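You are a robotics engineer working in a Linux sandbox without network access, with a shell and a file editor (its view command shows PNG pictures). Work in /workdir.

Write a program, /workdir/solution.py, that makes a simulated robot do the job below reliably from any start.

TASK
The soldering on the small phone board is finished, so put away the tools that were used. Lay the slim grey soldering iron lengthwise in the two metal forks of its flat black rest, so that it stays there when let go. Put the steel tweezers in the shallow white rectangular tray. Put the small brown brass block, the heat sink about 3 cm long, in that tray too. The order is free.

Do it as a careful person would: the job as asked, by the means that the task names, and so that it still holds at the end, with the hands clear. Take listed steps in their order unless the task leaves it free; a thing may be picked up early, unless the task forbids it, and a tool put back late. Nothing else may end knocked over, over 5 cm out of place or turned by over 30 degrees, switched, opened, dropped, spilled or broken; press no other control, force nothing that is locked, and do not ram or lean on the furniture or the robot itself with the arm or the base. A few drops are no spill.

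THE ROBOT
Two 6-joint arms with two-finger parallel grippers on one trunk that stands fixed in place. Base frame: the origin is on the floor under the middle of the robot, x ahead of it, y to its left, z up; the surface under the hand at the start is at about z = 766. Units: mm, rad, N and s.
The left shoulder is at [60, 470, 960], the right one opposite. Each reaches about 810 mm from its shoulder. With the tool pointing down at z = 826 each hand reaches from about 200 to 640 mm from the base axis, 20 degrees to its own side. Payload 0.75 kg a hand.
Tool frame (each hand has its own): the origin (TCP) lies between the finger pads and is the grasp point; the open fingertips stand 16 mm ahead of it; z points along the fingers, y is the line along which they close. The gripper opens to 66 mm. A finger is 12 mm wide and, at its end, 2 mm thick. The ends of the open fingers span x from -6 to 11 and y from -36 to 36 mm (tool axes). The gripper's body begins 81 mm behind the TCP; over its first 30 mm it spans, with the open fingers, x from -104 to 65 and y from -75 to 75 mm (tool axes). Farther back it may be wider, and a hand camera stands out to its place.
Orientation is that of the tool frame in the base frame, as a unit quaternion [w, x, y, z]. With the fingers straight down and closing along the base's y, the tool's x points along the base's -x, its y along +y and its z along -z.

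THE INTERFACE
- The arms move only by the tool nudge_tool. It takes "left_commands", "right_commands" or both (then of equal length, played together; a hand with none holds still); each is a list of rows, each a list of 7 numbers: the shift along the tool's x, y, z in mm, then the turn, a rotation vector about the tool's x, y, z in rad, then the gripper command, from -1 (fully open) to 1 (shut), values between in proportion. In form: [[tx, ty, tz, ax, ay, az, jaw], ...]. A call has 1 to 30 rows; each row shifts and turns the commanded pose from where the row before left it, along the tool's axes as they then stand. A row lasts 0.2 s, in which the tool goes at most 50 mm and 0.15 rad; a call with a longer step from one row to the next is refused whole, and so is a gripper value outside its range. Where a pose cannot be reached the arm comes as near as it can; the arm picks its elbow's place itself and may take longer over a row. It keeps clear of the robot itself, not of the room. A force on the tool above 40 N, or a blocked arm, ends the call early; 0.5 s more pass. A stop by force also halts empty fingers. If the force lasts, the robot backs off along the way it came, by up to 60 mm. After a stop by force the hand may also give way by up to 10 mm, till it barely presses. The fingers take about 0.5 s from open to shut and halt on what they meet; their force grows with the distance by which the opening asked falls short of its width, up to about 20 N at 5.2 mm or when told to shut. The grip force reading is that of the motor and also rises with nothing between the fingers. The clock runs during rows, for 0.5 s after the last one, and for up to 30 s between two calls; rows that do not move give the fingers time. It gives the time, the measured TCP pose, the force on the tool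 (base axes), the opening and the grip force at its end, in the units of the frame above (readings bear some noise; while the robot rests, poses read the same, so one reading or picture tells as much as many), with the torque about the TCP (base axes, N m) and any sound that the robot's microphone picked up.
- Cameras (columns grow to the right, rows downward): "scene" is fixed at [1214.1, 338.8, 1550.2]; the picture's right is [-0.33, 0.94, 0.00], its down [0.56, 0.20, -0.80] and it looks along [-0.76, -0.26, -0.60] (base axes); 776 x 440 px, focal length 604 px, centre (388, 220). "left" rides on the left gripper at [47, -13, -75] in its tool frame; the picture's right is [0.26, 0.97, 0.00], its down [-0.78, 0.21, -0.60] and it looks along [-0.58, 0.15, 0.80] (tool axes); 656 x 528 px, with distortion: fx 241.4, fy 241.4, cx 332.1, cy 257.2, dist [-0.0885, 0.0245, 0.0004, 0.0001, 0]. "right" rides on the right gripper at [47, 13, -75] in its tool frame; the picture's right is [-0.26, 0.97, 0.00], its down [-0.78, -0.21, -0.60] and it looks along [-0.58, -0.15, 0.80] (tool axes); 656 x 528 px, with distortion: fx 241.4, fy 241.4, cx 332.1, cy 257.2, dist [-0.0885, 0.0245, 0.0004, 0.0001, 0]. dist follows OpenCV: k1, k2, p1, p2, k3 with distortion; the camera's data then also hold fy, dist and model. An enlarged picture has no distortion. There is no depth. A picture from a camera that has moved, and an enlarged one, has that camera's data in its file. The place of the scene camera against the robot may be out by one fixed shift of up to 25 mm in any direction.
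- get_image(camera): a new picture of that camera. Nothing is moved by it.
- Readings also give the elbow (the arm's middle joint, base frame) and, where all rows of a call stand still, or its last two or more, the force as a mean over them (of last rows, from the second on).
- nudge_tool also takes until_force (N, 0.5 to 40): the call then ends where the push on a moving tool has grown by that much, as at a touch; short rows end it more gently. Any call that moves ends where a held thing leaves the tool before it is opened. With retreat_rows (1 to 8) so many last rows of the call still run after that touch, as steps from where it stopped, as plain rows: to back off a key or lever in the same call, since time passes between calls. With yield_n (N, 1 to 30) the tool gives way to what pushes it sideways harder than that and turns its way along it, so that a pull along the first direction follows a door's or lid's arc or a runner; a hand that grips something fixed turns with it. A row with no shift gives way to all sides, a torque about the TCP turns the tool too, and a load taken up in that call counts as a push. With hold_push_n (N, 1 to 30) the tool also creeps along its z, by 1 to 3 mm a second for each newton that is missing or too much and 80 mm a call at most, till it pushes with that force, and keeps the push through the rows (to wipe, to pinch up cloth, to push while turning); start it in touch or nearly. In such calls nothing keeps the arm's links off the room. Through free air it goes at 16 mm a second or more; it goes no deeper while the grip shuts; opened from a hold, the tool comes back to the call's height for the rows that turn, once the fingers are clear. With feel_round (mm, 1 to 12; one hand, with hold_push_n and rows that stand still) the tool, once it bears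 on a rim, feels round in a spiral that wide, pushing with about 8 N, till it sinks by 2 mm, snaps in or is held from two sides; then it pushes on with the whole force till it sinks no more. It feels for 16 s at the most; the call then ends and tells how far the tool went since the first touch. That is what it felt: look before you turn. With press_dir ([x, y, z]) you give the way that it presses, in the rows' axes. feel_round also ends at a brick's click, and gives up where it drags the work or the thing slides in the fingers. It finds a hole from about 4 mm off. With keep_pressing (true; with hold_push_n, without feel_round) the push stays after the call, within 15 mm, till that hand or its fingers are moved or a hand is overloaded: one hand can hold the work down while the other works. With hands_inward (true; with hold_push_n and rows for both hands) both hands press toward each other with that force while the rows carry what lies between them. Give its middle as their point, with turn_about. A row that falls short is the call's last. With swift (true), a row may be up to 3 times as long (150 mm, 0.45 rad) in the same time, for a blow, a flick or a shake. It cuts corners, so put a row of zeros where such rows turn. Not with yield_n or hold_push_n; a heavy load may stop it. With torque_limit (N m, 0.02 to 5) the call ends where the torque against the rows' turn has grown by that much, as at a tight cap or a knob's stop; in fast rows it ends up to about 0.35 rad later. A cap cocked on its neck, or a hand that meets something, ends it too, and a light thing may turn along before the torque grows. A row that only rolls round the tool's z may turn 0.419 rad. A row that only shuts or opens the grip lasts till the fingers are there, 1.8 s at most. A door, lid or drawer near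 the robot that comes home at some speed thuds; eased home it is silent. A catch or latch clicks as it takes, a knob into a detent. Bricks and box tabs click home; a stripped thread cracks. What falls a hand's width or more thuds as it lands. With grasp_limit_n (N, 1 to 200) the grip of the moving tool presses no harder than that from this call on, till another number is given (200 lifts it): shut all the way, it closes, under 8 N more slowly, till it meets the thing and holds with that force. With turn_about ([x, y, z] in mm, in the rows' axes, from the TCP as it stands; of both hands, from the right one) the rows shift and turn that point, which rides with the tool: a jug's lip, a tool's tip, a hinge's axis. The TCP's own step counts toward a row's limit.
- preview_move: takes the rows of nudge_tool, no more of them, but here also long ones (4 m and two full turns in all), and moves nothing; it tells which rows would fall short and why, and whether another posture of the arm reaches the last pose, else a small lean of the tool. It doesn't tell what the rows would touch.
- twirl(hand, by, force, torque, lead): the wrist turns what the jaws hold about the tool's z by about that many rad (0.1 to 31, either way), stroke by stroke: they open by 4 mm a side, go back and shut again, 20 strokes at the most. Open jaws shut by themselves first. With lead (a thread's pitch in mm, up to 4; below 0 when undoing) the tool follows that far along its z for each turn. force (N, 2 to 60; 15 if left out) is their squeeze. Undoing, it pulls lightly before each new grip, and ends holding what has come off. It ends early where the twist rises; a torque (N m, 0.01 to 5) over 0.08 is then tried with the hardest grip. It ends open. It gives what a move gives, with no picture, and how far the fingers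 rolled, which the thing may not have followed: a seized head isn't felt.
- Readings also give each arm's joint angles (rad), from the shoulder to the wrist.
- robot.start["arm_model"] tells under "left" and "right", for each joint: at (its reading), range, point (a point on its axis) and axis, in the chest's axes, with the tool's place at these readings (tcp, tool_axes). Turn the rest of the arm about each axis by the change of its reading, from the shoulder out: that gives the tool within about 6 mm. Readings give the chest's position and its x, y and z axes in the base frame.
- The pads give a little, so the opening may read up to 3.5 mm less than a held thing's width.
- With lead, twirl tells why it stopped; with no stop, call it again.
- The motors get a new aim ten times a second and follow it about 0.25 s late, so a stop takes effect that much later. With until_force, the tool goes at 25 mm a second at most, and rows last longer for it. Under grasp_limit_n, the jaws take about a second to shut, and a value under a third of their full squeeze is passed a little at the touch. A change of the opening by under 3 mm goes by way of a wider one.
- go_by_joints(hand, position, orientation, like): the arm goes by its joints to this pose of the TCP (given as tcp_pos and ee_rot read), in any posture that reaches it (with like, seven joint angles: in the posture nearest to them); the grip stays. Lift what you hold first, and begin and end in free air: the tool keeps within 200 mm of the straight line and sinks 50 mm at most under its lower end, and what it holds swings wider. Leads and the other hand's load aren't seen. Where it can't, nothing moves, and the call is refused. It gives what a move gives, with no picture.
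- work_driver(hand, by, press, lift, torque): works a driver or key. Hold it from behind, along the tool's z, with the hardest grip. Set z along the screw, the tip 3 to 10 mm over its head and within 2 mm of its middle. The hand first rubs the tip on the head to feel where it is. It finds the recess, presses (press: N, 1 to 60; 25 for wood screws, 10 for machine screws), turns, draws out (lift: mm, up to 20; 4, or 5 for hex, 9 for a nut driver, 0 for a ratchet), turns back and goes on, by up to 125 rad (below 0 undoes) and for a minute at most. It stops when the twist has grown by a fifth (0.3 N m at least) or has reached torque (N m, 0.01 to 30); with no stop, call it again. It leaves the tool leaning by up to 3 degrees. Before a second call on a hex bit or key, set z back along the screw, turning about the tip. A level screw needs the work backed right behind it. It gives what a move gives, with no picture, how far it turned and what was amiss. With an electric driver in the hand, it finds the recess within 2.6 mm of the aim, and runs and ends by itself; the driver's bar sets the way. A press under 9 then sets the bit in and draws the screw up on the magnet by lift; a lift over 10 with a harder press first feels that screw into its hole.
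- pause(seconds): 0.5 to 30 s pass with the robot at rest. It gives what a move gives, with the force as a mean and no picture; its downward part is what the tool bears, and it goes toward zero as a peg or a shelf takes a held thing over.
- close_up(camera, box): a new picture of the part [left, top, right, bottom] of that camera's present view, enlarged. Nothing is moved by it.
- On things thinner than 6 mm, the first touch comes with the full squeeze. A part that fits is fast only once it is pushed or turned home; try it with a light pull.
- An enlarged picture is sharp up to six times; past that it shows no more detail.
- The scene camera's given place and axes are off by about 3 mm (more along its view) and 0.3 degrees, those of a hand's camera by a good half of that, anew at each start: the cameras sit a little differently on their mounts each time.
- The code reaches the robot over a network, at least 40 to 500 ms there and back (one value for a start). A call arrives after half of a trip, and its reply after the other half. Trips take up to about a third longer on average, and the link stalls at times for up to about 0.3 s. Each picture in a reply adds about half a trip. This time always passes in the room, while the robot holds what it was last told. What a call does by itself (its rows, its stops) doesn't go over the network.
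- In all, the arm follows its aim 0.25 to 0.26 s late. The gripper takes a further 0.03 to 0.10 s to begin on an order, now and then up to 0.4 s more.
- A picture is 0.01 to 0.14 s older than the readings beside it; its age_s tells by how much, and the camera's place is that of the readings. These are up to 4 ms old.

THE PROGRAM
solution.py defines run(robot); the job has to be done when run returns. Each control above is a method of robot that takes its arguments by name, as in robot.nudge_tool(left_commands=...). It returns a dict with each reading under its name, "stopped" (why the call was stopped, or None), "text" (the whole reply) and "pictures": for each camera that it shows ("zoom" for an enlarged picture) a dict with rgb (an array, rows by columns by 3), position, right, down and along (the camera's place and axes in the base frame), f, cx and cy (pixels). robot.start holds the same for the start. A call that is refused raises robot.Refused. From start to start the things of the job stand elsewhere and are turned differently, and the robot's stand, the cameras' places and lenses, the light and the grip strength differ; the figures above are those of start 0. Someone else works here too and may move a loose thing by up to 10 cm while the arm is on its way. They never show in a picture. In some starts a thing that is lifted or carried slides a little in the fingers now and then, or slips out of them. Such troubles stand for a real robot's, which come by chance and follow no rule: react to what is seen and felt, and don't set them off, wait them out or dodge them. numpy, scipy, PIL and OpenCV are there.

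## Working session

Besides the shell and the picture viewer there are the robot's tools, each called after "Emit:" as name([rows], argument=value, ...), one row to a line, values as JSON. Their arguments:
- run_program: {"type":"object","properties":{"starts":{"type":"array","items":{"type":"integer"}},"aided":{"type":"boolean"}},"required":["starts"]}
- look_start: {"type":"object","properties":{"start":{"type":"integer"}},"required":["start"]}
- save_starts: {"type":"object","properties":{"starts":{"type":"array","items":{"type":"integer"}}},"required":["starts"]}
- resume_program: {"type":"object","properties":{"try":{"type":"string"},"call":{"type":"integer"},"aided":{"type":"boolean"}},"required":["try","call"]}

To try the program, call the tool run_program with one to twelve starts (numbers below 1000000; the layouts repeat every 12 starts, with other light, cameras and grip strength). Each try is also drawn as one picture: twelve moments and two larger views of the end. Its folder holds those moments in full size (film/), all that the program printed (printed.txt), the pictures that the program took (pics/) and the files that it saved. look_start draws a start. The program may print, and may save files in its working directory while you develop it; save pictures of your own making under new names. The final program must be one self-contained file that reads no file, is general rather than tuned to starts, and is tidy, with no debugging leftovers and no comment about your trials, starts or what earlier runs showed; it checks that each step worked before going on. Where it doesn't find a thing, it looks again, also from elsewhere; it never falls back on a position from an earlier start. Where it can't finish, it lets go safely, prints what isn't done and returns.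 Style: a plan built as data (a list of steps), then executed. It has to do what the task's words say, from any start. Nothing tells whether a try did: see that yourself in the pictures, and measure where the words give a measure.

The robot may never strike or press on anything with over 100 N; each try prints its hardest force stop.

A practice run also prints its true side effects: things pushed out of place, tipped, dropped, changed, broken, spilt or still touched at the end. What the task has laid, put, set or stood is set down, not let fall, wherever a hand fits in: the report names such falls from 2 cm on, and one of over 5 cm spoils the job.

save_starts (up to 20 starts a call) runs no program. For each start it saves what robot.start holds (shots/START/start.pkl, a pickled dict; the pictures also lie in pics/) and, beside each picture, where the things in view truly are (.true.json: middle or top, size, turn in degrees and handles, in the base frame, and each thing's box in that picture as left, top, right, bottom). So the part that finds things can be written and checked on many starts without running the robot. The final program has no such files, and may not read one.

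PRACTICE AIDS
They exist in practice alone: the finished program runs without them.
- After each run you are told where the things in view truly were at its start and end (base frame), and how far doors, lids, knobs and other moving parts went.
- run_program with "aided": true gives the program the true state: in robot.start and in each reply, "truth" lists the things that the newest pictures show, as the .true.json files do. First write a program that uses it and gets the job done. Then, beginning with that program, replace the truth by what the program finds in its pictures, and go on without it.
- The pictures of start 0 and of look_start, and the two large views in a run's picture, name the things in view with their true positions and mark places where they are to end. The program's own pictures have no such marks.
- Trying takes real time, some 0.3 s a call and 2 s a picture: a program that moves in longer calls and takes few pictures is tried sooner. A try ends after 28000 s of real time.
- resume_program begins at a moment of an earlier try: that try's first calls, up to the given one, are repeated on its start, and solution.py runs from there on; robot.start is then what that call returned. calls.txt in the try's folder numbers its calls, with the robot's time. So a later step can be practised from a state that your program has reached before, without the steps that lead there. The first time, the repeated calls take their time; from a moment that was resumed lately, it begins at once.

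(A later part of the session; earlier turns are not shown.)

```bash
cd /workdir && cat src/60_work.py
```

```text
# ---------------------------------------------------------------- looking

class Eyes:
    """Takes the pictures and keeps track of where the things are."""

    STATIONS = {"left": ((380, 140, 950, 0), (500, 130, 940, 15)), "right": ((360, -70, 950, 0), (440, -70, 940, 15))}

    def __init__(self, robot, arms):
        self.robot, self.arms = robot, arms
        self.scene = View(robot.start["pictures"]["scene"])
        self.bench, self.views, self.tops = None, [], []
        self.places, self.lost = {}, {}                 # the things' poses, and where missing ones were last seen

    def close_up(self, camera, whole, box):
        return CloseUp(self.robot.close_up(camera=camera, box=[float(v) for v in box])["pictures"]["zoom"], whole)

    def scene_part(self, corner, zoom):
        size = np.array(self.scene.rgb.shape[1::-1])
        corner = np.clip(corner, 0, size - size / zoom)
        view = self.close_up("scene", self.scene, [*corner, *(corner + size / zoom)])
        for arm in self.arms:
            for part in arm.parts():
                view.hide(part)
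        return view

    def scene_tiles(self):
        size = np.array(self.scene.rgb.shape[1::-1])
        corners = self.scene.project(lattice((280, 720), (-230, 340), (MAT,))).clip(0, size)
        spans = zip(corners.min(0), corners.max(0), size / 3)
        return [self.scene_part(corner, 3) for corner in
                lattice(*(np.linspace(a, b - tile, int((b - a - 5) / (tile - 4)) + 1) for a, b, tile in spans))]

    def scene_around(self, points):
        size, at = np.array(self.scene.rgb.shape[1::-1]), self.scene.project(points)
        zoom = np.clip((size / (np.ptp(at, axis=0) + 24)).min(), 1, 5)
        return self.scene_part((at.min(0) + at.max(0) - size / zoom) / 2, zoom)

    def hand_views(self, arm, enlarged=False):
        """What a hand's camera shows, posed by the arm's readings, with the fingers left out."""
        tool = arm.tool
        views = [View(self.robot.get_image(camera=arm.name)["pictures"][arm.name])]
        views[0].pose = tool @ arm.mount
        if enlarged:
            height, width = views[0].rgb.shape[:2]
            views.append(self.close_up(arm.name, views[0], [width / 4, 0, width * 3 / 4, height / 2]))
        return views

    @staticmethod
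    def mask(arm, views):
        for view, part in product(views, finger_parts(arm.opening, True)):
            view.hide((view.pose @ arm.mount.inverse())(part))

    def locate(self, arm, view):
        """Locate a hand's view on the map, and let the arm learn from it."""
        covariance = self.bench.locate(view, 7)
        if covariance is None:
            covariance = self.bench.locate(view, 25)
        LOG("  locate", arm.name, arm.read.p, None if covariance is None else ((view.pose @ arm.mount.inverse() - arm.tool) * [1, 1, 1, 57, 57, 57], np.sqrt(np.diag(covariance))[:3]), quiet=1)  #DEV
        if covariance is not None:
            arm.fixes.append(Fix(arm.read, view.pose, covariance))
        view.pose = arm.tool @ arm.mount

    def survey(self, shift=(0, 0, 0)):
        """Picture the whole bench: with the scene camera while the arms are out of its way, then from both hands."""
        for arm in self.arms:
            arm.park()
        tiles, shots = self.scene_tiles(), []
        for arm in self.arms:
            for *place, lean in self.STATIONS[arm.name]:
                arm.move(Pose(np.add(place, shift), pointing(0, lean * DEG)))
                shots.append((arm, arm.read, self.hand_views(arm, enlarged=True)))
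            arm.park()
        if self.bench is None:
            self.calibrate(shots)
        for arm, _, views in shots:
            self.mask(arm, views)
        self.views = tiles + [view for *_, views in shots for view in views]
        if self.bench is None:
            self.draw_map(tiles, [views[0] for *_, views in shots])
        for arm, read, (view, _) in shots:
            covariance = self.bench.locate(view, 7)
            LOG("  survey", arm.name, read.p, None if covariance is None else ((view.pose @ arm.mount.inverse() - read) * [1, 1, 1, 57, 57, 57], np.sqrt(np.diag(covariance))[:3]), quiet=1)  #DEV
            if covariance is not None:
                arm.fixes.append(Fix(read, view.pose, covariance))
                arm.offset = arm.error(read)
        self.tops = [TopView(tiles)] + [TopView(views) for *_, views in shots]
        for kind in list(self.places):
            with suppress(Moved):
                self.confirm(kind, self.views, doubt=2.0)
        SAVE("survey", (self.views, len(tiles)))  #DEV

    def calibrate(self, shots):
        for arm, _, (view, _) in shots:
            view.pose = arm.mount
        for arm in self.arms:
            arm.calibrate([view for owner, _, views in shots if owner is arm for view in views])
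        for arm, read, (view, _) in shots:
            view.pose = read @ arm.mount

    def draw_map(self, tiles, views):
        """Make the bench map. Its scale comes roughly from the hands' heights, then from things of known size."""
        def rescale(factor):
            scaled = bench.rescale(factor)
            for view in views:
                view.pose = scaled(view.pose)

        bench, heights = Bench(tiles), {view: view.pose.p[2] - MAT for view in views}
        located = [view for view in views if bench.locate(view, 35) is not None]
        if len(located) < 2:
            raise Setback("the hands' pictures do not match the scene camera's")
        bench.settle(located)
        located += [view for view in views if view not in located and bench.locate(view, 50) is not None]
        LOG("scale", len(located), np.array([heights[view] / (view.pose.p[2] - MAT) for view in located]) * 100)  #DEV
        rescale(np.mean([heights[view] / (view.pose.p[2] - MAT) for view in located]))
        tops, sizes = [TopView([view]) for view in located], []
        for kind in (TRAY, REST):
            if pose := detect(kind, tops, self.views):
                sizes.append(best(fit(kind.shape, pose, self.views, (9, 9, 6, 0.1, 0.1, 0.1), reach, stretch=0.015)
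                                  for reach in (1.0, 2.5)).scale)
        LOG("scale", sizes)  #DEV
        rescale(1 / np.mean(sizes or 1))
        self.bench = bench

    def screens(self, kind):
        return [(other, pose) for other, pose in self.places.items() if other.boxes and other is not kind]

    def find(self, kind):
        """Find a thing in the last survey, or else in new ones from other places."""
        for shift, slack in ((None, 0.05), ((25, 25, -25), 0.09), ((-35, -70, 0), 0.14)):
            if shift:
                self.survey(shift)
            pose = detect(kind, self.tops, self.views, self.screens(kind), self.lost.get(kind), slack)
            if pose:
                self.places[kind] = pose
                SHOW("find " + kind.name, [v for v in self.views if v.sees(pose.p[None])[0]][::2], kind.shape, pose)  #DEV
                return
        raise Setback(f"the {kind.name} is nowhere to be seen")

    def find_from(self, arm, kind):
        """Find a thing with the scene camera and this hand's, without moving the hand."""
        tiles, views = self.scene_tiles(), self.look(arm)[:1]
        pose = detect(kind, [TopView(tiles), TopView(views)], tiles + views, last=self.lost.get(kind))
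        if not pose:
            raise Setback(f"the {kind.name} is not to be seen from here")
        self.places[kind] = pose

    def clutter(self, kind):
        """Points near a thing where the survey shows neither it nor bare ground; none if the ground is motley."""
        pose, side = self.places[kind], np.arange(-40.0, 41)
        grid = (pose.p * (1, 1, 0) + lattice(side, side, (MAT + 1,))).reshape(len(side), -1, 3)
        bare = np.zeros(grid.shape[:2])
        for view in self.views:
            rgb, seen = view.sample(view.rgb, grid)
            if seen.mean() > 0.5:
                tones = tone(rgb / view.white)
                bare += seen * (Paint(np.median(tones[seen], 0), (1.2, 0.45, 0.25)).likeness(tones) - 0.35)
        apart = (abs(pose.inverse()(grid)) > abs(kind.points).max(0) + 3).any(-1)
        return grid[(bare < 0) & apart & ((bare < 0).mean() < 0.35)]

    def look(self, arm, *kinds):
        """A view from the hand, and one from the scene camera of the hand's load and of these things."""
        views = self.hand_views(arm)
        self.mask(arm, views)
        self.locate(arm, views[0])
        points = [self.places[kind](kind.points) for kind in kinds]
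        if arm.load:
            points.append((arm.tool @ arm.grip)(arm.load.points))
        return views + [self.scene_around(np.vstack(points))]

    def forget(self, kind):
        if kind in self.places:
            self.lost[kind] = self.places.pop(kind)

    def confirm(self, kind, views, doubt=1.0):
        """See that a thing is still about where it was, and not just in line with that; measure its place anew."""
        def fitted(pose, reach):
            return fit(kind.shape, pose, views, freedom, reach, screens=self.screens(kind))

        place = self.places[kind]
        freedom = np.array([2, 2, 1, 1e-3 if kind.rolls else 0.01, 0.01, 2 / kind.radius]) * doubt
        found = best(fitted(place, reach * doubt) for reach in (1.2, 2.5))
        shifts = [length * axis for length in (-24, -18, -12, -6, 6, 12, 18, 24) for axis in (EX, EY)]
        found = best([found] + [fitted(found.pose @ level(*shift), 2.5) for shift in shifts], 5 + found.evidence / 12)
        LOG("confirm", kind.name, round(found.support, 2), (found.pose - self.places[kind]) * [1, 1, 1, 57, 57, 57], found.pose.p)  #DEV
        SHOW("confirm %s %.2f" % (kind.name, found.support), views, kind.shape, found.pose)  #DEV
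        if found.support < kind.sure - 0.14 or norm(found.pose.p - place.p) > 6 * doubt:
            self.forget(kind)
            raise Moved(f"the {kind.name} is not where it was")
        self.places[kind] = found.pose
        return found.pose

    def gauge(self, kind, views, expected):
        """Measure how high each end of a thing lies, from two cameras. Poses that pass the test expected win ties."""
        freedom = (3, 3, 2, 1e-3 if kind.rolls else 0.02, 2.4 / kind.radius, 3 / kind.radius)

        def likeliest(guesses):
            fits = [fit(kind.shape, guess, views, freedom, 1.2, screens=self.screens(kind)) for guess in guesses]
            return max(fits, key=lambda found: found.evidence + 6 * expected(found.pose)).pose

        pose = likeliest(self.places[kind] @ level(x, 0, 0) for x in (0, -3, 3, -6, 6))
        self.places[kind] = likeliest(drawn(kind, pose, self.scene.pose.p, lengths)
                                      for lengths in lattice(*[(0, -3.5, 3.5, -7, 7)] * 2))

    def inspect(self, arm, views):
        """See that the hand still has its load, and measure how it sits in the fingers, where it may have slid."""
        tool, kind = arm.tool, arm.load
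        freedom = np.array([5, 0.7, 4, 0.01, 0.15, 3 / kind.radius])
        slides = [(x, 0, 0) for x in (0, -4, 4, -8, 8, -13, 13)] + [(0, 4, 0), (0, 0, -0.15), (0, 0, 0.15)]
        guesses = [(arm.grip, 0.25)] + [(arm.grip.moved(np.array([x, 0, z, 0, pitch, 0])), 1) for x, z, pitch in slides]
        fits = [fit(kind.gripped, tool @ grip, views, freedom * share, 2.5, tool.R, self.screens(kind))
                for grip, share in guesses]
        found = best(fits, margin=4)
        LOG("inspect", kind.name, round(found.support, 2), [round(f.evidence) for f in fits], (tool.inverse() @ found.pose - arm.grip) * [1, 1, 1, 57, 57, 57], found.pose.p, "opening", arm.opening)  #DEV
        SHOW("inspect %s %.2f" % (kind.name, found.support), views, kind.gripped, found.pose)  #DEV
        if found.support < 0.3:
            raise Setback("it is not to be seen in the fingers")
        arm.grip = tool.inverse() @ found.pose


# ---------------------------------------------------------------- the steps of a job

# A job: the thing, its home, the berths that it may take there, the test that it lies well,
# and how high above the mat it is carried.
Job = namedtuple("Job", "thing home berths lies_well height")


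class Worker:
    """The steps that a job is made of. Each raises a Setback when it sees that it did not work."""

    def __init__(self, robot):
        self.arms = [Arm(robot, "left"), Arm(robot, "right")]
        self.eyes = Eyes(robot, self.arms)
        self.places = self.eyes.places
        self.grasp = self.berth = None
        self.tried, self.fence = Counter(), np.inf

    def holds(self, job):
        return any(arm.load is job.thing for arm in self.arms)

    def knows(self, job):
        return job.thing in self.places and job.home in self.places

    def done(self, job):
        return self.knows(job) and job.lies_well(job.thing, self.places[job.home].inverse() @ self.places[job.thing])

    def berths(self, job, pose, outline):
        home = self.places[job.home].inverse()
        others = [(home @ place)(kind.points) for kind, place in self.places.items()
                  if kind.holds and kind is not job.thing]
        return job.berths(home @ pose, outline, np.vstack(others + [np.zeros((0, 3))]))

    def best_berth(self, job, berths, grasp):
        """The berth that suits this grasp best, with its cost."""
        home, fingers = self.places[job.home], grasp.tool(finger_points(grasp.hold.width + RELEASE_BY))
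        least, chosen = np.inf, None
        for cost, berth in berths:
            cost += posture(grasp.arm, home @ berth @ grasp.tool, self.fence)
            if cost < least:
                cost += crowding(distance((home @ berth)(fingers) + 4 * UP, job.home, home))
            if cost < least:
                least, chosen = cost, berth
        return least, chosen

    def look_round(self, job):
        self.eyes.survey()

    def find(self, job):
        for kind in (job.home, job.thing):
            if kind not in self.places:
                self.eyes.find(kind)
        if job.home is TRAY and self.fence == np.inf:
            self.fence = self.places[TRAY].p[1] + 120       # the hot-air wand rises just beyond the tray

    def choose_grasp(self, job):
        """Take the hand and the grip that are easiest both where the thing lies and where it is to go."""
        pose, options = self.places[job.thing], []
        others = [item for item in self.places.items() if item[0] is not job.thing]
        clutter = footprints(self.eyes.clutter(job.thing))
        for (cost, hold, tool), arm in product(ways_to_grip(job.thing, pose), self.arms):
            cost += posture(arm, tool, self.fence) + self.tried[job.thing, arm, hold.point, hold.width]
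            if cost < np.inf:
                fingers = tool(finger_points(hold.width + OPEN_BY)) + 2 * UP
                cost += crowding(min(distance(fingers, kind, place) for kind, place in others))
                cost += 0.4 * crowding(clutter.query(fingers[fingers[:, 2] < MAT + 14, :2])[0].min(initial=99))
                options.append((cost, Grasp(arm, hold, pose.inverse() @ tool)))
        berths = sorted(self.berths(job, pose, job.thing.landing), key=lambda berth: berth[0])[:48]
        least, self.grasp = np.inf, None
        for cost, grasp in sorted(options, key=lambda option: option[0]):
            if cost < least:
                cost += self.best_berth(job, berths, grasp)[0]
            if cost < least:
                least, self.grasp = cost, grasp
        if self.grasp is None:
            raise Setback(f"no hand can bring it to the {job.home.name}")
        arm, hold, _ = self.grasp
        self.tried[job.thing, arm, hold.point, hold.width] += 1
        LOG("grasp", self.grasp.arm.name, self.grasp.hold, least, POSE(self.grasp.arm, pose @ self.grasp.tool))  #DEV

    def approach(self, job):
        """Bring the open fingers down round the thing, by stages, looking again at each."""
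        arm, hold, tool = self.grasp
        for other in set(self.arms) - {arm}:
            other.park()
        arm.travel((self.places[job.thing] @ tool).raised(70))
        arm.open(hold.width + OPEN_BY)
        for height, pace, within in ((40, 15, 3.0), (17, 8, 1.2), (4, 5, 1.0)):
            arm.move((self.places[job.thing] @ tool).raised(height), pace, within, strokes=4)
            self.eyes.confirm(job.thing, self.eyes.look(arm, job.thing))
        goal = self.places[job.thing] @ tool
        arm.move(goal, 3, 0.8, strokes=3)
        if norm(arm.tool.p - goal.p) > 5:
            raise Setback("the fingers do not go down round it")

    def take(self, job):
        """Shut the fingers, lift the thing a little and see how it is held."""
        arm, hold, _ = self.grasp
        LOG("at grasp", arm.tool - self.places[job.thing] @ self.grasp.tool)  #DEV
        grip, arm.release = arm.tool.inverse() @ self.places[job.thing], hold.width + RELEASE_BY
        arm.open(0, rows=8)
        LOG("closed", arm.opening)  #DEV
        if not EMPTY < arm.opening < hold.width + 5:
            arm.open(arm.release, rows=4)
            raise Setback("the fingers missed it")
        arm.load, arm.grip = job.thing, Pose(grip.p - grip(hold.point) * EY, grip.R)
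        arm.move(arm.tool.raised(14), 4, 4.0)
        self.eyes.inspect(arm, self.eyes.look(arm))

    def hover(self, job, *poses):
        """Carry the thing, at its height, over each of these poses in turn."""
        arm = self.grasp.arm
        for pose in (arm.tool @ arm.grip, *poses):
            arm.move(pose.raised(max(0, MAT + job.height - pose.p[2])) @ arm.grip.inverse(), 16, 4.0)

    def follow(self, job):
        """Draw back with the thing in the hand, and look for where its home has gone."""
        self.hover(job, self.places[job.thing])
        self.eyes.find_from(self.grasp.arm, job.home)

    def carry(self, job):
        """Choose the berth for the thing as it is held, and bring it over that."""
        arm, hold, _ = self.grasp
        fingers = arm.grip.inverse()(finger_points(hold.width + RELEASE_BY))
        berths = self.berths(job, arm.tool @ arm.grip, np.vstack([job.thing.landing, fingers]))
        cost, self.berth = self.best_berth(job, berths, Grasp(arm, hold, arm.grip.inverse()))
        if cost == np.inf:
            raise Setback("there is no room for it, held as it is")
        LOG("berth", cost, self.berth.p, bearing(self.berth.R[:, 0]) / DEG, POSE(arm, self.places[job.home] @ self.berth @ arm.grip.inverse()))  #DEV
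        self.hover(job, self.places[job.home] @ self.berth)

    def set_down(self, job):
        """Lower the thing into its berth by stages, looking before each at its home and at how it is held."""
        arm = self.grasp.arm
        for height, pace, strokes in ((20 if job.thing.rolls else 14, 6, 4), (4, 4, 3), (0, 3, 3)):
            views = self.eyes.look(arm, job.home)
            self.eyes.inspect(arm, views)
            goal = self.eyes.confirm(job.home, views) @ self.berth
            arm.move(goal.raised(height) @ arm.grip.inverse(), pace, 1.1, strokes)
        LOG("at berth", arm.tool @ arm.grip - goal)  #DEV
        if norm((arm.tool @ arm.grip).p - goal.p) > 5:
            raise Setback(f"it does not go down into the {job.home.name}")

    def let_go(self, job):
        arm = self.grasp.arm
        place = arm.tool @ arm.grip
        arm.open(arm.release, rows=8)
        LOG("opened", arm.opening, arm.release)  #DEV
        if arm.opening < arm.release - 3:
            arm.open(0, rows=4)
            raise Setback("the fingers have no room to open")
        self.places[job.thing], arm.load = place, None
        arm.move(arm.tool.raised(40), 7, 5.0)

    def put_back(self, job):
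        """Set the thing down where it was taken from."""
        arm, place = self.grasp.arm, self.places[job.thing]
        with suppress(Setback):
            self.hover(job, place)
        with suppress(Setback):
            for height, pace in ((5, 6), (0, 3)):
                if arm.load:
                    arm.move(place.raised(height) @ arm.grip.inverse(), pace, 1.5, strokes=3)
        if arm.load:
            self.let_go(job)

    def check(self, job):
        """See that the thing has stayed in its home."""
        self.judge(job, self.eyes.look(self.grasp.arm, job.home, job.thing))

    def review(self, job):
        """See, with the hands clear, that the thing is still in its home."""
        for arm in self.arms:
            arm.park()
        self.judge(job, [self.eyes.scene_around(self.places[job.home](job.home.points * 1.2))])

    def judge(self, job, views):
        home = self.eyes.confirm(job.home, views)
        self.eyes.confirm(job.thing, views, doubt=2.0)
        if len(views) > 1:
            self.eyes.gauge(job.thing, views, lambda pose: job.lies_well(job.thing, home.inverse() @ pose))
        LOG("check", self.done(job), self.places[job.home].inverse() @ self.places[job.thing])  #DEV
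        if not self.done(job):
            raise Setback(f"it does not lie well in the {job.home.name}")


# ---------------------------------------------------------------- the plan

JOBS = [Job(IRON, REST, berths_in_forks, lies_in_forks, 70),
        Job(TWEEZERS, TRAY, berths_in_tray, lies_in_tray, 30),
        Job(BLOCK, TRAY, berths_in_tray, lies_in_tray, 38)]
FETCH = [Worker.choose_grasp, Worker.approach, Worker.take]
PLACE = [Worker.carry, Worker.set_down, Worker.let_go, Worker.check]
PATIENCE = 5                                            # setbacks after which a job is given up


def steps(jobs, actions):
    return [(action, job) for job in jobs for action in actions]


def make_plan(worker, jobs, setback):
    """The steps to take next, as a list of (action, job); none when the work is over."""
    held = [job for job in JOBS if worker.holds(job)]
    if held and held[0] in jobs and isinstance(setback, Moved):
        return steps(held, [Worker.follow, *PLACE, Worker.review])
    if setback or not all(map(worker.knows, jobs)):
        return steps(held, [Worker.put_back]) + steps(jobs[:1], [Worker.look_round]) + steps(jobs, [Worker.find])
    pending = [job for job in jobs if not worker.done(job)]
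    return pending and steps(pending, FETCH + PLACE) + steps(jobs, [Worker.review])


def execute(worker, plan, setbacks):
    """Take the plan's steps. Gives the setback that ended it early, if any."""
    for action, job in plan:
        try:
            LOG("STEP", action.__name__, job.thing.name)  #DEV
            action(worker, job)
        except Setback as setback:
            print(f"Setback with the {job.thing.name}, at {action.__name__}: {setback}")
            LOG("SETBACK", str(setback))  #DEV
            setbacks[job] += 1
            return setback
    return None


def run(robot):
    worker, setbacks, setback = Worker(robot), Counter(), None
    for _ in range(2 * PATIENCE * len(JOBS)):
        plan = make_plan(worker, [job for job in JOBS if setbacks[job] < PATIENCE], setback)
        if not plan:
            break
        setback = execute(worker, plan, setbacks)
    execute(worker, steps(filter(worker.holds, JOBS), [Worker.put_back]), setbacks)
    for arm in worker.arms:
        with suppress(Setback):
            if arm.load:
                arm.open(arm.release, rows=8)
            arm.park()
    for job in JOBS:
        print("Done:" if worker.done(job) else "NOT done:", f"the {job.thing.name} into the {job.home.name}")
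```

```bash
cd /workdir && grep -v "stroke\|survey \|locate" runs/016_start90/log.txt | cut -c1-200 | sed -n '95,330p' | grep -v "TRUTH iron\|TRUTH sold"
```

```text
118 277s STEP set_down soldering iron
120 277s inspect soldering iron 0.83 (133 132 132 132 75 84 58 50 132 -1 36) [-0.05  0.01  1.06 -0.    0.38 -0.01] [464.91 -62.24 835.6 ] opening 12.
120 277s confirm iron rest 0.72 [-0.52 -0.92 -1.06 -0.3  -0.07  0.16] [493.16 -76.11 786.18]
126 287s inspect soldering iron 0.83 (131 130 131 130 96 82 62 52 131 35 36) [ 0.17 -0.    0.41 -0.   -0.02 -0.02] [465.04 -63.18 825.49] opening 12.
126 287s confirm iron rest 0.7 [-0.1  -0.13 -0.16 -0.06 -0.02 -0.01] [493.07 -76.25 786.01]
131 296s inspect soldering iron 0.84 (129 129 129 129 78 84 73 44 129 20 30) [-0.06 -0.01 -0.29  0.   -0.02  0.04] [464.65 -63.87 809.35] opening 12.
131 296s confirm iron rest 0.64 [-0.03 -0.06 -0.44  0.49 -0.27  0.13] [493.03 -76.3  785.57]
134 305s at berth [ 0.1   0.49  0.21 -0.   -0.   -0.  ]
134 305s STEP let_go soldering iron
135 308s opened 21.3 21.2
136 311s STEP check soldering iron
138 311s confirm iron rest 0.65 [ 0.16  0.39  0.87 -0.54  0.16  0.05] [493.2  -75.91 786.44]
138 311s confirm soldering iron 0.81 [-2.28  0.4   0.66 -0.73  0.02  8.05] [462.69 -62.5  806.81]
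138 311s check True [-31.28  -0.87  23.33]@7.9,[-0.11 12.5 ]
138 311s STEP review soldering iron
142 324s confirm iron rest 0.68 [-0.06 -0.06 -0.07  0.06  0.12 -0.19] [493.14 -75.97 786.36]
142 324s confirm soldering iron 0.83 [-0.19 -0.31 -0.37 -0.07 -0.16  0.17] [462.46 -62.87 806.38]
142 324s check True [-31.36  -1.29  22.99]@8.3,[ 0.19 12.5 ]
142 324s STEP choose_grasp tweezers
142 324s grasp left ((0 0 0) [0. 1. 0.] 11. 2. 0.) 6.219 [437.62 125.15 788.6 ] yaw -97 z [ 0. -0. -1.] span 513 q [-0.7   0.96  1.12  0.04  1.05  0.97]
142 324s STEP approach tweezers
147 343s confirm tweezers 0.81 [-0.12 -0.06 -0.02  0.03  0.05  0.08] [437.98 128.66 774.59]
153 353s confirm tweezers 0.81 [ 0.07  0.3   0.04  0.15  0.01 -0.02] [438.05 128.96 774.62]
157 358s confirm tweezers 0.84 [ 0.02 -0.08  0.06  0.04 -0.03 -0.02] [438.07 128.87 774.68]
158 362s STEP take tweezers
158 362s at grasp [-0.44 -0.01 -0.13  0.    0.   -0.  ]
159 365s     TRUTH steel tweezers (458. 149. 775. 167.)
159 365s closed 1.2
160 367s     TRUTH steel tweezers (456. 150. 781. 167.)
161 370s     TRUTH steel tweezers (457. 150. 786. 167.)
163 370s inspect tweezers 0.72 (69 74 74 75 65 66 52 64 74 72 75) [ 0.11 -0.07  0.56  0.02  0.94  1.14] [436.82 130.3  785.39] opening 1.2
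163 370s STEP carry tweezers
163 370s berth 6.348 [0.57 2.01 6.99] -148.614 [491.7  197.98 789.42] yaw -58 z [-0.01 -0.05 -1.  ] span 512 q [-0.5   0.96  1.13 -0.02  1.03  0.5 ]
164 374s     TRUTH steel tweezers (456. 151. 800. 167.)
164 374s FAULT (carry tweezers) 7 25
165 380s     TRUTH steel tweezers (468. 162. 775. 176.)
165 380s STOP injected chest axes: [[1.0, 0.0, 0.0], [0.0, 1.0, 0.0], [0.0, 0.0, 1.0]]
166 383s SETBACK it slipped out of the fingers
166 383s STEP look_round soldering iron
189 419s confirm tray 0.78 [0.11 0.14 0.02 0.03 0.08 0.18] [491.67 199.71 767.92]
189 419s confirm tweezers 0.69 [ 7.89 13.49  0.09 -0.12 -1.03  2.27] [445.95 142.37 774.77]
189 419s confirm heat sink 0.68 [-0.    0.04 -0.02 -0.06 -0.05  0.14] [656.23 106.89 773.07]
189 419s confirm soldering iron 0.75 [ 0.22  0.13  0.33  0.05  0.08 -0.18] [462.68 -62.75 806.71]
189 419s confirm iron rest 0.64 [-0.19 -0.16 -0.25  0.26 -0.21  0.28] [492.95 -76.13 786.11]
189 419s STEP find soldering iron
189 419s STEP find tweezers
189 419s   rough tweezers 0.305 [438.69 117.34 775.42]@-98.2,[ 1.15 -6.75]
189 419s   rough tweezers 0.801 [444.83 142.02 774.6 ]@-93.6,[0.18 0.28]
189 419s detect tweezers 0.801 [444.83 142.02 774.6 ]@-93.6,[0.18 0.28]
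189 419s STEP find heat sink
189 419s STEP choose_grasp tweezers
189 419s grasp left ((-10 0 0) [0. 1. 0.] 11. 2. 0.667) 9.496 [445.3  149.51 789.25] yaw -94 z [-0.01 -0.09 -1.  ] span 494 q [-0.62  0.91  1.23 -0.05  0.95  1.04]
189 419s STEP approach tweezers
197 463s confirm tweezers 0.85 [ 0.1   0.3   0.27  0.03 -0.02 -0.1 ] [444.92 142.32 774.87]
203 471s confirm tweezers 0.84 [-0.14  0.09 -0.22  0.01 -0.03  0.01] [444.78 142.41 774.65]
209 480s confirm tweezers 0.84 [-0.02 -0.01  0.05 -0.03 -0.   -0.02] [444.76 142.4  774.7 ]
210 483s     TRUTH parts tray (511. 219. 771. -92.)
210 483s     TRUTH parts tray (511. 219. 775. -90.)
211 484s     TRUTH parts tray (511. 219. 770. -91.)
211 484s     TRUTH parts tray (511. 219. 774. -89.)
212 486s STEP take tweezers
212 486s at grasp [ 0.6  -0.22 -0.06 -0.    0.   -0.  ]
213 490s     TRUTH steel tweezers (464. 162. 775. 172.)
213 490s     TRUTH parts tray (509. 216. 771. -96.)
213 490s     TRUTH parts tray (509. 216. 775. -94.)
213 490s closed 3.6
214 492s     TRUTH steel tweezers (461. 164. 784. 172.)
214 492s     TRUTH parts tray (506. 217. 780. -97.)
214 492s     TRUTH parts tray (506. 217. 784. -95.)
215 494s     TRUTH steel tweezers (465. 162. 786. 172.)
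215 494s     TRUTH parts tray (510. 216. 783. -96.)
215 494s     TRUTH parts tray (510. 216. 787. -94.)
217 494s inspect tweezers 0.54 (28 35 35 35 26 24 22 39 36 35 37) [13.53 -0.95  1.22 -0.01  0.44  1.41] [446.87 155.56 783.91] opening 3.6
217 494s STEP carry tweezers
217 494s FAULT belief
217 494s berth 6.755 [0.97 0.42 6.99] -151.088 [483.16 166.89 792.06] yaw -60 z [ 0.04 -0.12 -0.99] span 505 q [-0.55  0.93  1.17 -0.06  0.94  0.51]
218 499s     TRUTH steel tweezers (463. 163. 798. 172.)
218 499s     TRUTH parts tray (507. 217. 794. -96.)
218 499s     TRUTH parts tray (507. 217. 798. -94.)
219 501s     TRUTH steel tweezers (465. 163. 798. 172.)
219 501s     TRUTH parts tray (509. 217. 794. -96.)
219 501s     TRUTH parts tray (509. 217. 798. -94.)
220 502s     TRUTH steel tweezers (464. 163. 798. 172.)
220 502s     TRUTH parts tray (508. 216. 795. -96.)
220 502s     TRUTH parts tray (508. 217. 799. -94.)
221 504s     TRUTH steel tweezers (465. 163. 800. 172.)
221 504s     TRUTH parts tray (510. 217. 796. -96.)
221 504s     TRUTH parts tray (510. 217. 800. -94.)
222 509s     TRUTH steel tweezers (504. 179. 798. -154.)
222 509s     TRUTH parts tray (511. 248. 791. -62.)
222 509s     TRUTH parts tray (511. 248. 795. -60.)
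223 511s     TRUTH steel tweezers (502. 181. 797. -155.)
223 511s     TRUTH parts tray (509. 250. 791. -63.)
223 511s     TRUTH parts tray (509. 250. 795. -61.)
224 513s     TRUTH steel tweezers (504. 182. 798. -154.)
224 513s     TRUTH parts tray (510. 252. 792. -62.)
224 513s     TRUTH parts tray (510. 252. 796. -60.)
225 514s     TRUTH steel tweezers (505. 181. 801. -154.)
225 514s     TRUTH parts tray (512. 250. 794. -62.)
225 514s     TRUTH parts tray (512. 250. 798. -60.)
225 514s STEP set_down tweezers
227 514s inspect tweezers 0.65 (34 36 37 37 49 37 48 41 35 28 35) [-12.92  -0.     1.07  -0.     1.24  -0.15] [485.71 160.24 798.59] opening 3.6
227 514s confirm tray 0.04 [-23.24  -1.73  -0.01   0.01  -0.17  -0.72] [456.43 167.98 767.91]
227 514s SETBACK the tray is not where it was
227 514s STEP follow tweezers
228 518s     TRUTH steel tweezers (505. 181. 802. -154.)
228 518s     TRUTH parts tray (512. 250. 795. -62.)
228 518s     TRUTH parts tray (512. 250. 799. -60.)
229 523s     TRUTH steel tweezers (464. 162. 799. 173.)
229 523s     TRUTH parts tray (508. 216. 793. -95.)
229 523s     TRUTH parts tray (508. 217. 797. -93.)
230 523s     TRUTH parts tray (508. 217. 793. -95.)
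235 523s   rough tray 0.495 [484.6  178.26 785.01]@86.8,[-3.53  2.64]
235 523s detect tray 0.701 [485.65 193.83 784.37]@-93.3,[ 3.62 -2.38]
235 523s STEP carry tweezers
235 523s berth 7.024 [-1.11 -2.04  6.99] 30.728 [482.17 203.47 807.73] yaw -62 z [ 0.   -0.16 -0.99] span 490 q [-0.46  0.86  1.26 -0.14  0.95  0.68]
236 532s     TRUTH steel tweezers (463. 165. 799. 173.)
236 532s     TRUTH parts tray (506. 219. 793. -95.)
236 532s     TRUTH parts tray (506. 219. 797. -93.)
237 534s     TRUTH steel tweezers (464. 162. 800. 173.)
237 534s     TRUTH parts tray (507. 216. 794. -95.)
237 534s     TRUTH parts tray (507. 217. 798. -93.)
238 539s     TRUTH steel tweezers (502. 210. 802. -159.)
238 539s     TRUTH parts tray (514. 278. 792. -66.)
238 539s     TRUTH parts tray (514. 279. 796. -64.)
239 541s     TRUTH steel tweezers (502. 210. 803. -159.)
240 542s     TRUTH steel tweezers (501. 210. 800. -159.)
240 542s     TRUTH parts tray (513. 278. 791. -67.)
240 542s     TRUTH parts tray (513. 279. 795. -65.)
241 544s     TRUTH steel tweezers (500. 210. 802. -159.)
241 544s     TRUTH parts tray (513. 278. 792. -67.)
241 544s     TRUTH parts tray (513. 279. 796. -65.)
242 546s     TRUTH steel tweezers (501. 210. 803. -159.)
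242 546s STEP set_down tweezers
244 546s     TRUTH parts tray (513. 278. 793. -67.)
244 546s     TRUTH parts tray (513. 279. 797. -65.)
244 546s inspect tweezers 0.66 (45 49 49 49 32 36 24 27 48 49 31) [-0.73  0.54 -1.22  0.03 -4.34  0.01] [482.63 190.19 802.33] opening 3.9
244 546s confirm tray 0.1 [18.85 -0.36 -0.65  0.08  0.08 -0.56] [504.5  193.47 783.72]
244 546s SETBACK the tray is not where it was
244 546s STEP follow tweezers
245 550s     TRUTH steel tweezers (502. 210. 803. -159.)
245 550s     TRUTH parts tray (513. 278. 793. -66.)
245 550s     TRUTH parts tray (514. 279. 797. -64.)
246 555s     TRUTH steel tweezers (464. 169. 796. 173.)
246 555s     TRUTH parts tray (507. 224. 795. -95.)
246 555s     TRUTH parts tray (507. 224. 799. -93.)
247 557s     TRUTH steel tweezers (464. 167. 795. 173.)
247 557s     TRUTH parts tray (507. 222. 795. -95.)
247 557s     TRUTH parts tray (507. 222. 799. -93.)
248 558s     TRUTH steel tweezers (464. 165. 798. 173.)
248 558s     TRUTH parts tray (507. 220. 797. -95.)
248 558s     TRUTH parts tray (507. 220. 801. -93.)
254 558s   rough tray 0.625 [485.44 196.53 787.76]@-93.3,[-0.19 -2.32]
254 558s detect tray 0.686 [485.09 197.3  788.7 ]@87.6,[1.08 2.26]
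254 558s STEP carry tweezers
254 558s berth 5.945 [0.99 1.37 6.99] -149.844 [481.85 204.04 811.97] yaw -61 z [-0.03 -0.02 -1.  ] span 509 q [-0.51  0.91  1.14  0.01  1.1   0.54]
255 567s     TRUTH steel tweezers (464. 167. 798. 173.)
255 567s     TRUTH parts tray (507. 222. 798. -95.)
255 567s     TRUTH parts tray (507. 222. 802. -93.)
256 571s     TRUTH steel tweezers (502. 221. 796. -154.)
256 571s     TRUTH parts tray (510. 290. 796. -63.)
256 571s     TRUTH parts tray (510. 290. 800. -61.)
257 573s     TRUTH steel tweezers (501. 220. 796. -156.)
257 573s     TRUTH parts tray (510. 289. 797. -64.)
257 573s     TRUTH parts tray (510. 289. 801. -62.)
258 575s     TRUTH steel tweezers (503. 221. 797. -155.)
258 575s     TRUTH parts tray (511. 290. 797. -63.)
258 575s     TRUTH parts tray (511. 290. 801. -61.)
258 575s STEP set_down tweezers
259 575s     TRUTH parts tray (511. 290. 798. -63.)
259 575s     TRUTH parts tray (511. 290. 802. -61.)
260 575s inspect tweezers 0.67 (40 40 47 38 28 37 24 39 28 25 43) [-0.36  0.57 -0.83  0.03  2.61 -1.29] [484.81 200.55 797.02] opening 3.6
260 575s confirm tray 0.04 [-23.61   0.5    0.57  -0.11  -0.    -1.33] [461.49 197.8  789.27]
260 575s SETBACK the tray is not where it was
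260 575s STEP follow tweezers
261 579s     TRUTH steel tweezers (504. 220. 798. -155.)
261 579s     TRUTH parts tray (512. 290. 798. -63.)
261 579s     TRUTH parts tray (512. 289. 802. -61.)
262 584s     TRUTH steel tweezers (461. 162. 797. 172.)
262 584s     TRUTH parts tray (506. 215. 794. -97.)
262 584s     TRUTH parts tray (506. 215. 798. -95.)
263 584s     TRUTH parts tray (506. 216. 798. -95.)
264 584s     TRUTH parts tray (506. 216. 794. -97.)
268 584s     TRUTH steel tweezers (462. 162. 797. 172.)
268 584s   rough tray 0.697 [484.14 192.3  784.84]@86.0,[-1.97  2.41]
268 584s detect tray 0.701 [484.16 192.09 784.89]@-93.9,[ 2.25 -2.31]
268 584s STEP carry tweezers
268 584s berth 6.488 [-1.04 -2.05  6.99] 31.35 [479.5  200.92 806.6 ] yaw -63 z [-0.01 -0.11 -0.99] span 496 q [-0.49  0.88  1.22 -0.09  0.99  0.64]
269 594s     TRUTH steel tweezers (461. 163. 798. 172.)
270 599s     TRUTH steel tweezers (498. 210. 795. -160.)
270 599s     TRUTH parts tray (511. 279. 789. -68.)
270 599s     TRUTH parts tray (511. 279. 793. -66.)
271 600s     TRUTH steel tweezers (498. 210. 796. -160.)
272 602s     TRUTH steel tweezers (499. 210. 796. -159.)
272 602s     TRUTH parts tray (512. 279. 789. -67.)
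272 602s     TRUTH parts tray (512. 279. 793. -65.)
273 604s     TRUTH steel tweezers (500. 210. 797. -159.)
273 604s     TRUTH parts tray (512. 278. 790. -67.)
273 604s     TRUTH parts tray (512. 279. 794. -65.)
274 605s     TRUTH steel tweezers (499. 210. 798. -159.)
274 605s     TRUTH parts tray (512. 279. 790. -67.)
274 605s STEP set_down tweezers
276 605s inspect tweezers 0.72 (50 51 50 51 27 34 10 33 51 51 55) [-0.22  0.7  -1.15 -0.11  1.06  2.17] [481.69 190.45 798.63] opening 3.6
276 605s confirm tray 0.04 [-21.16   4.25   0.66  -0.06  -0.04  -0.99] [463.   196.34 785.55]
276 605s SETBACK the tray is not where it was
276 605s STEP put_back tweezers
277 610s     TRUTH parts tray (511. 278. 791. -67.)
277 610s     TRUTH parts tray (512. 279. 795. -65.)
278 614s     TRUTH steel tweezers (462. 166. 795. 174.)
278 614s     TRUTH parts tray (505. 221. 791. -94.)
278 614s     TRUTH parts tray (505. 221. 795. -92.)
279 616s     TRUTH steel tweezers (463. 166. 775. 174.)
279 616s     TRUTH parts tray (505. 221. 770. -94.)
```

```bash
cd /workdir && cat src/40_find.py && cat dev/devtail.py
```

```text
# ---------------------------------------------------------------- finding things in pictures

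# support: the share, from 0 to 1, of the shape's visible edges that the views show.
# evidence: the edges shown less those missed, which is fairer between poses that leave different parts in view.
Fit = namedtuple("Fit", "pose support evidence scale")


def fit(shape, pose, views, freedom, reach=3.0, axes=None, screens=(), stretch=1e-6):
    """Fit a shape to the views' edges.

    freedom: how far it is expected to stray along and about the axes, which are its own unless given.
    screens: things, as kind and pose, that may hide it.  stretch: how far its scale may stray.
    """
    def outline(view):
        points, directions = shape(pose.inverse()(view.pose.p))
        shown = view.sees(pose(points))
        for kind, place in screens:
            shown &= ~hidden(place.inverse()(pose(points) + UP), place.inverse()(view.pose.p), kind.boxes[1:])
        return view, points[shown], directions[shown]

    first, scale = pose, 1.0
    frame = np.eye(7)
    frame[:3, :3] = frame[3:6, 3:6] = pose.R if axes is None else axes
    stiffness = frame / np.r_[freedom, stretch] ** 2 @ frame.T
    for turn_number, width in enumerate(np.r_[np.geomspace(reach, 0.5, 12), 0.5, 0.5]):
        if turn_number % 7 == 0:
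            outlines = sorted((found for found in map(outline, views) if len(found[1]) > 8),
                              key=lambda found: found[0].pixel(pose.p) / len(found[1]))[:6]
        normal, pull = stiffness, stiffness @ np.r_[first - pose, 1 - scale]
        answers = [np.zeros(10)]
        for view, points, directions in outlines:
            points = pose(points * scale)
            answer, offset, across, usable = view.probe(points, directions @ pose.R.T, width)
            arm = points - pose.p
            slope = np.c_[across, np.cross(arm, across), (arm * across).sum(1)]
            weight = answer * usable / (width ** 2 + view.pixel(points) ** 2) / 3
            normal, pull = normal + slope.T * weight @ slope, pull + slope.T @ (weight * offset)
            answers.append(answer[usable])
        step = np.linalg.solve(normal, pull)
        pose, scale = pose.moved(step), scale + step[6]
    answers = np.concatenate(answers)
    return Fit(pose, answers.mean(), (answers - 0.3).sum(), scale)


def best(fits, margin=0.0):
    """The first of the fits, unless another has more evidence by the margin."""
    first, *others = fits
    return max([first] + others, key=lambda found: found.evidence + margin * (found is first))


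def colouring(kind, pose, views):
    """How well, from 0 to 1, the views show the thing's colours at this pose."""
    shares = []
    for paint, points in kind.paints:
        samples = [(view.sample(view.rgb, pose(points)[None]), view.white) for view in views]
        likeness = np.concatenate([paint.likeness(tone(rgb[seen] / white)) for (rgb, seen), white in samples])
        shares.append(likeness.sum() / (len(likeness) + 1))
    return np.mean(shares)


class TopView:
    """What one camera shows of the bench, laid out from above: its colours, and its edges by direction."""

    HEIGHT, CELL, DIRECTIONS, MARGIN = MAT + 9, 2, 12, 56

    def __init__(self, views):
        picture, valid = overhead(views, 1.0, self.HEIGHT)
        valid = cv2.erode(valid.astype(np.uint8), np.ones((5, 5)))
        self.eye, self.tones = views[0].pose.p, tone(picture[::self.CELL, ::self.CELL])
        dx, dy = (cv2.Sobel(np.log(picture + 0.12), -1, *order, scale=1 / 8) for order in ((0, 1), (1, 0)))
        self.edges = []
        for angle in np.arange(self.DIRECTIONS) * np.pi / self.DIRECTIONS:
            c, s = float(np.cos(angle)), float(np.sin(angle))
            strength = np.maximum(norm(dx * s - dy * c) - 1.5 * norm(dx * c + dy * s), 0) * valid
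            edge = cv2.dilate(strength ** 2 / (strength ** 2 + 0.04 ** 2), np.ones((3, 3)))
            edge -= 0.7 * cv2.blur(edge, (21, 21))
            self.edges.append(np.pad(edge[::self.CELL, ::self.CELL], self.MARGIN))

    def candidates(self, kind, stance, count):
        """The likeliest poses of a thing, each with its score."""
        rows, columns = self.tones.shape[:2]

        def mean(layers, points):
            cells = (points[:, :2] / self.CELL).round().astype(int) + self.MARGIN
            return sum(layer[i:i + rows, j:j + columns] for layer, (i, j) in zip(layers, cells)) / len(cells)

        points, directions = kind.shape(stance.inverse()(1e4 * UP))
        some = slice(None, None, 1 + len(points) // 90)
        colours = [(np.pad(paint.likeness(self.tones).astype(np.float32), self.MARGIN), spots)
                   for paint, spots in kind.paints]
        top, yaws = np.zeros((rows, columns), np.float32), np.zeros((rows, columns))
        for yaw in np.arange(0, 2 * np.pi, 2.5 / kind.radius):
            rotation = turn(yaw * UP) @ stance.R
            bins = (bearing(rotation @ directions[some].T) * self.DIRECTIONS / np.pi).round().astype(int)
            outline = mean([self.edges[k % self.DIRECTIONS] for k in bins], points[some] @ rotation.T)
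            colour = sum(mean([layer] * len(spots), spots @ rotation.T) for layer, spots in colours) / len(colours)
            score = (outline + 0.1) * (colour + 0.3)
            yaws[score > top], top = yaw, np.maximum(top, score)
        peaks = np.argwhere(top >= np.maximum(cv2.dilate(top, np.ones((9, 9))), 0.03))
        peaks = sorted(map(tuple, peaks), key=lambda cell: -top[cell])[:count]
        rise = (MAT + stance(points)[:, 2].mean() - self.HEIGHT) / (self.eye[2] - self.HEIGHT)
        spots = [np.multiply(cell, self.CELL) + AREA[::2] for cell in peaks]
        return [(top[cell], level(*(spot + rise * (self.eye[:2] - spot)), MAT, yaws[cell]) @ stance)
                for cell, spot in zip(peaks, spots)]


def refit(kind, pose, views, screens=(), reach=4.0):
    freedom = (9, 9, 6, 1e-3 if kind.rolls else 0.08, 0.1, 0.15)
    return fit(kind.shape, pose, views, freedom, reach, screens=screens)


def drawn(kind, pose, eye, lengths):
    """The pose that looks the same from the eye, with the thing's two ends nearer to it by so much."""
    ends = pose(np.outer((-kind.radius, kind.radius), EX))
    ends += unit(eye - ends) * np.reshape(lengths, (-1, 1))
    return Pose(ends.mean(0), turn(np.cross(pose.R[:, 0], unit(ends[1] - ends[0]))) @ pose.R)


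def polish(kind, found, views, screens=()):
    """Try the poses that a fit is easily mistaken for: end for end, shifted lengthwise, and at other depths."""
    def better(poses):
        return best([found] + [refit(kind, pose, views, screens, 3.0) for pose in poses])

    found = better(found.pose @ level(x * kind.radius, 0, 0, np.pi) for x in (-0.3, 0, 0.3))
    eyes = sorted((view.pose.p for view in views), key=lambda eye: norm(eye - found.pose.p))
    for eye, share in ((eyes[0], 0.1), (eyes[-1], 0.22), (eyes[-1], 0.1), (eyes[0], 0.22)):
        found = better(pose @ level(x * kind.radius, 0, 0) for pose in (found.pose, found.pose.levelled())
                       for x in (-0.12, -0.04, 0.04, 0.12))
        found = better(drawn(kind, found.pose, eye, lengths * share * kind.radius)
                       for lengths in lattice((-1, 0, 1), (-1, 0, 1)))
        if found.support > kind.sure + 0.03:
            break
    return found


def detect(kind, tops, views, screens=(), last=None, slack=0.14):
    """Search the whole bench for a thing, favouring the pose in which it was last seen. Gives its pose, or None."""
    def nearness(pose):
        return np.interp(norm(pose.p - last.p), (120, 400), (1.0, 0.8)) if last else 1.0

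    def worth(found):
        """The support, less for wrong colours, edges of other things, coarse pictures, and lying under the mat."""
        points = found.pose(kind.points)
        borrowed = sum((gaps(place.inverse()(points), other.boxes[1:]) < 3).mean() for other, place in screens)
        pixel = min((view.pixel(found.pose.p) for view in views if view.sees(points).mean() > 0.5), default=3)
        factors = np.array([0.4 + colouring(kind, found.pose, views), 1.15 - 0.7 * borrowed, 1.3 - pixel / 3,
                            1.25 + (points[:, 2].min() - MAT) / 25])
        return found.support * factors.clip(0, 1).prod() * nearness(found.pose)

    def guesses():
        batches = []
        for stance in kind.stances:
            options = [(score * nearness(pose), pose, top.eye) for top in tops
                       for score, pose in top.candidates(kind, stance, 6)]
            options.sort(key=lambda option: -option[0])
            batches.append(options[:8])
            for batch in (options[:8], options[8:20]):
                yield [pose for _, pose, _ in batch]
        for length, batch in product((10, -8, 23, 36), batches):
            yield [drawn(kind, pose, eye, length) for _, pose, eye in batch]

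    most, chosen = 0.0, None
    for poses in filter(None, chain([last and [last]], guesses())):
        found = max((refit(kind, pose, views, screens) for pose in poses), key=worth)
        LOG("  rough", kind.name, worth(found), found.pose)  #DEV
        if worth(found) > max(0.3, most - 0.08):
            found = polish(kind, found, views, screens)
        if worth(found) > most:
            most, chosen = worth(found), found.pose
        if most > kind.sure:
            break
    LOG("detect", kind.name, most, chosen)  #DEV
    return chosen if most > kind.sure - slack else None




# ======== development only
import pickle, time, traceback
FAULT = ('soldering iron', 'tweezers', 'heat sink')
np.set_printoptions(suppress=True, precision=2, linewidth=200)
_D = dict(f=None, ims=[], n=0, clock=0, calls=0, truth={}, t0=time.time())
def LOG(*a, quiet=0):
    if a[0] == 'STEP': _D['step'] = a[1:]
    if _D['f'] is None: _D['f'] = open('log.txt', 'w')
    def c(x):
        if isinstance(x, Pose): return f"{x.p}@{bearing(x.R[:,0])/DEG:.1f},{x.R[2,:2]/DEG}"
        if isinstance(x, (list, tuple)): return '(' + ' '.join(map(c, x)) + ')'
        if isinstance(x, (float, np.floating)): return f"{x:.3f}".rstrip('0')
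        return str(x)
    print(f"{_D['calls']} {_D['clock']:.0f}s", *map(c, a), file=_D['f'], flush=True)
def POSE(arm, t):
    r = arm.reading(t)
    return f"{t.p} yaw {bearing(t.R[:,1])/DEG-90:.0f} z {t.R[:,2]} span {norm(arm.wrist(r)-arm.shoulder):.0f} q {arm.joints(r)[0]}"
def _pack(v):
    return dict(rgb=cv2.imencode('.png', v.rgb)[1], clear=cv2.imencode('.png', v.clear)[1], pose=tuple(v.pose), focal=v.focal, centre=v.centre, dist=v.dist, white=v.white)
def SAVE(name, x):
    _D['n'] += 1
    pickle.dump(([_pack(v) for v in x[0]],) + tuple(x[1:]), open(f"{name}{_D['calls']:03d}.pkl", 'wb'))
def SHOW(text, views, shape, pose):
    row = []
    if not text.startswith('find'): SAVE(text.replace(' ', '_')[:14] + '_', (views, text, tuple(pose)))
    for view in views[:2]:
        u = view.project(pose(shape(pose.inverse()(view.pose.p))[0]))
        lo = np.maximum(u.min(0) - 40, 0); hi = np.minimum(u.max(0) + 40, view.rgb.shape[1::-1])
        if (hi - lo).min() < 20: lo, hi = np.zeros(2), np.array(view.rgb.shape[1::-1], float)
        k = ((400, 260) / (hi - lo)).min(); lo = (lo + hi) / 2 - np.array((200, 130)) / k
        im = cv2.warpAffine((255 * (view.rgb / 255.) ** .75).astype(np.uint8), np.array([[k, 0, -k * lo[0]], [0, k, -k * lo[1]]]), (400, 260))
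        for a in ((u - lo) * k)[::2]: cv2.circle(im, tuple((a.clip(-1e4, 1e4) * 4).round().astype(int).tolist()), 3, (255, 0, 0), -1, cv2.LINE_AA, 2)
        row.append(im)
    while len(row) < 2: row.append(np.zeros((260, 400, 3), np.uint8))
    im = np.hstack(row); cv2.putText(im, f"{_D['calls']} {text}", (4, 14), 0, .5, (255, 255, 0), 1)
    cv2.imwrite(f"show{len(_D['ims']):03d}_{_D['calls']}.jpg", im[..., ::-1]); _D['ims'].append(0)
def _slim(r):
    r = dict(r); r['pictures'] = {c: {**p, 'rgb': cv2.imencode('.png', np.ascontiguousarray(p['rgb'], np.uint8))[1]} for c, p in (r.get('pictures') or {}).items()}
    return r
class _Spy:
    def __init__(s, r): s.r = r; s.start = r.start; s.Refused = r.Refused
    def __getattr__(s, n):
        def f(**k):
            st = _D.get('step', ('', ''))
            if FAULT and n == 'nudge_tool' and st[0] == 'carry' and st[1] in FAULT and st not in _D and len(list(k.values())[0]) > 14:
                _D[st] = 1; (h, rows), = k.items()
                rng = np.random.default_rng(int(abs(s.start['left_tcp_pos'][0]) * 10) + len(st[1]))
                cut = int(rng.uniform(0.15, 1) * len(rows)); o = s.r.nudge_tool(**{h: rows[:cut]})[h[:-8] + 'opening']
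                s.r.nudge_tool(**{h: [[0] * 6 + [1 - (o + (13 if o < 6 else 5)) / 33]] * 4 + [[0] * 6 + [1]] * 2})
                LOG('FAULT', st, cut, len(rows)); r = dict(f(**{h: [[0] * 6 + [1]]})); a = h[:-8]; s.r.go_by_joints(hand=a[:-1], position=r[a + 'tcp_pos'], orientation=r[a + 'ee_rot'], like=r[a + 'joint angles']); r['stopped'] = 'injected'
                return r
            r = getattr(s.r, n)(**k); _D['calls'] += 1; _D['clock'] = r.get('clock', _D['clock'])
            if _D['calls'] < 32: _D.setdefault('rec', [('start', {}, _slim(s.start))]).append((n, k, _slim(r)))
            for h in ('left', 'right'):
                if h + '_commands' in k and norm(np.array(r[h + '_ft_force'])) > 32: LOG('    force', r[h + '_ft_force'])
            for t in r.get('truth') or []:
                if t['name'] in ('soldering iron', 'iron rest', 'steel tweezers', 'parts tray', 'brass heat sink'):
                    key = t['name'], 'top' in t; v = [*t.get('centre', t.get('top')), t.get('yaw')]
                    if _D['truth'].get(key) != v: LOG('    TRUTH', t['name'], v); _D['truth'][key] = v
            return r
        return f
_carry = Worker.carry
def carry(self, job):
    if FAULT and ('carry', job.thing.name) in _D and job not in _D and job.thing is not BLOCK:
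        _D[job] = 1; self.places[job.home] = self.places[job.home].moved(np.array([-12, -30, 0, 0, 0, 0.])); LOG('FAULT belief')
    _carry(self, job)
PLACE[0] = carry
_run = run
def run(robot):
    try:
        _run(_Spy(robot))
    except Exception: LOG(traceback.format_exc()); raise
    finally: pickle.dump(_D['rec'], open('rec.pkl', 'wb')); LOG('END real', time.time() - _D['t0'], 'cpu', time.process_time())
```

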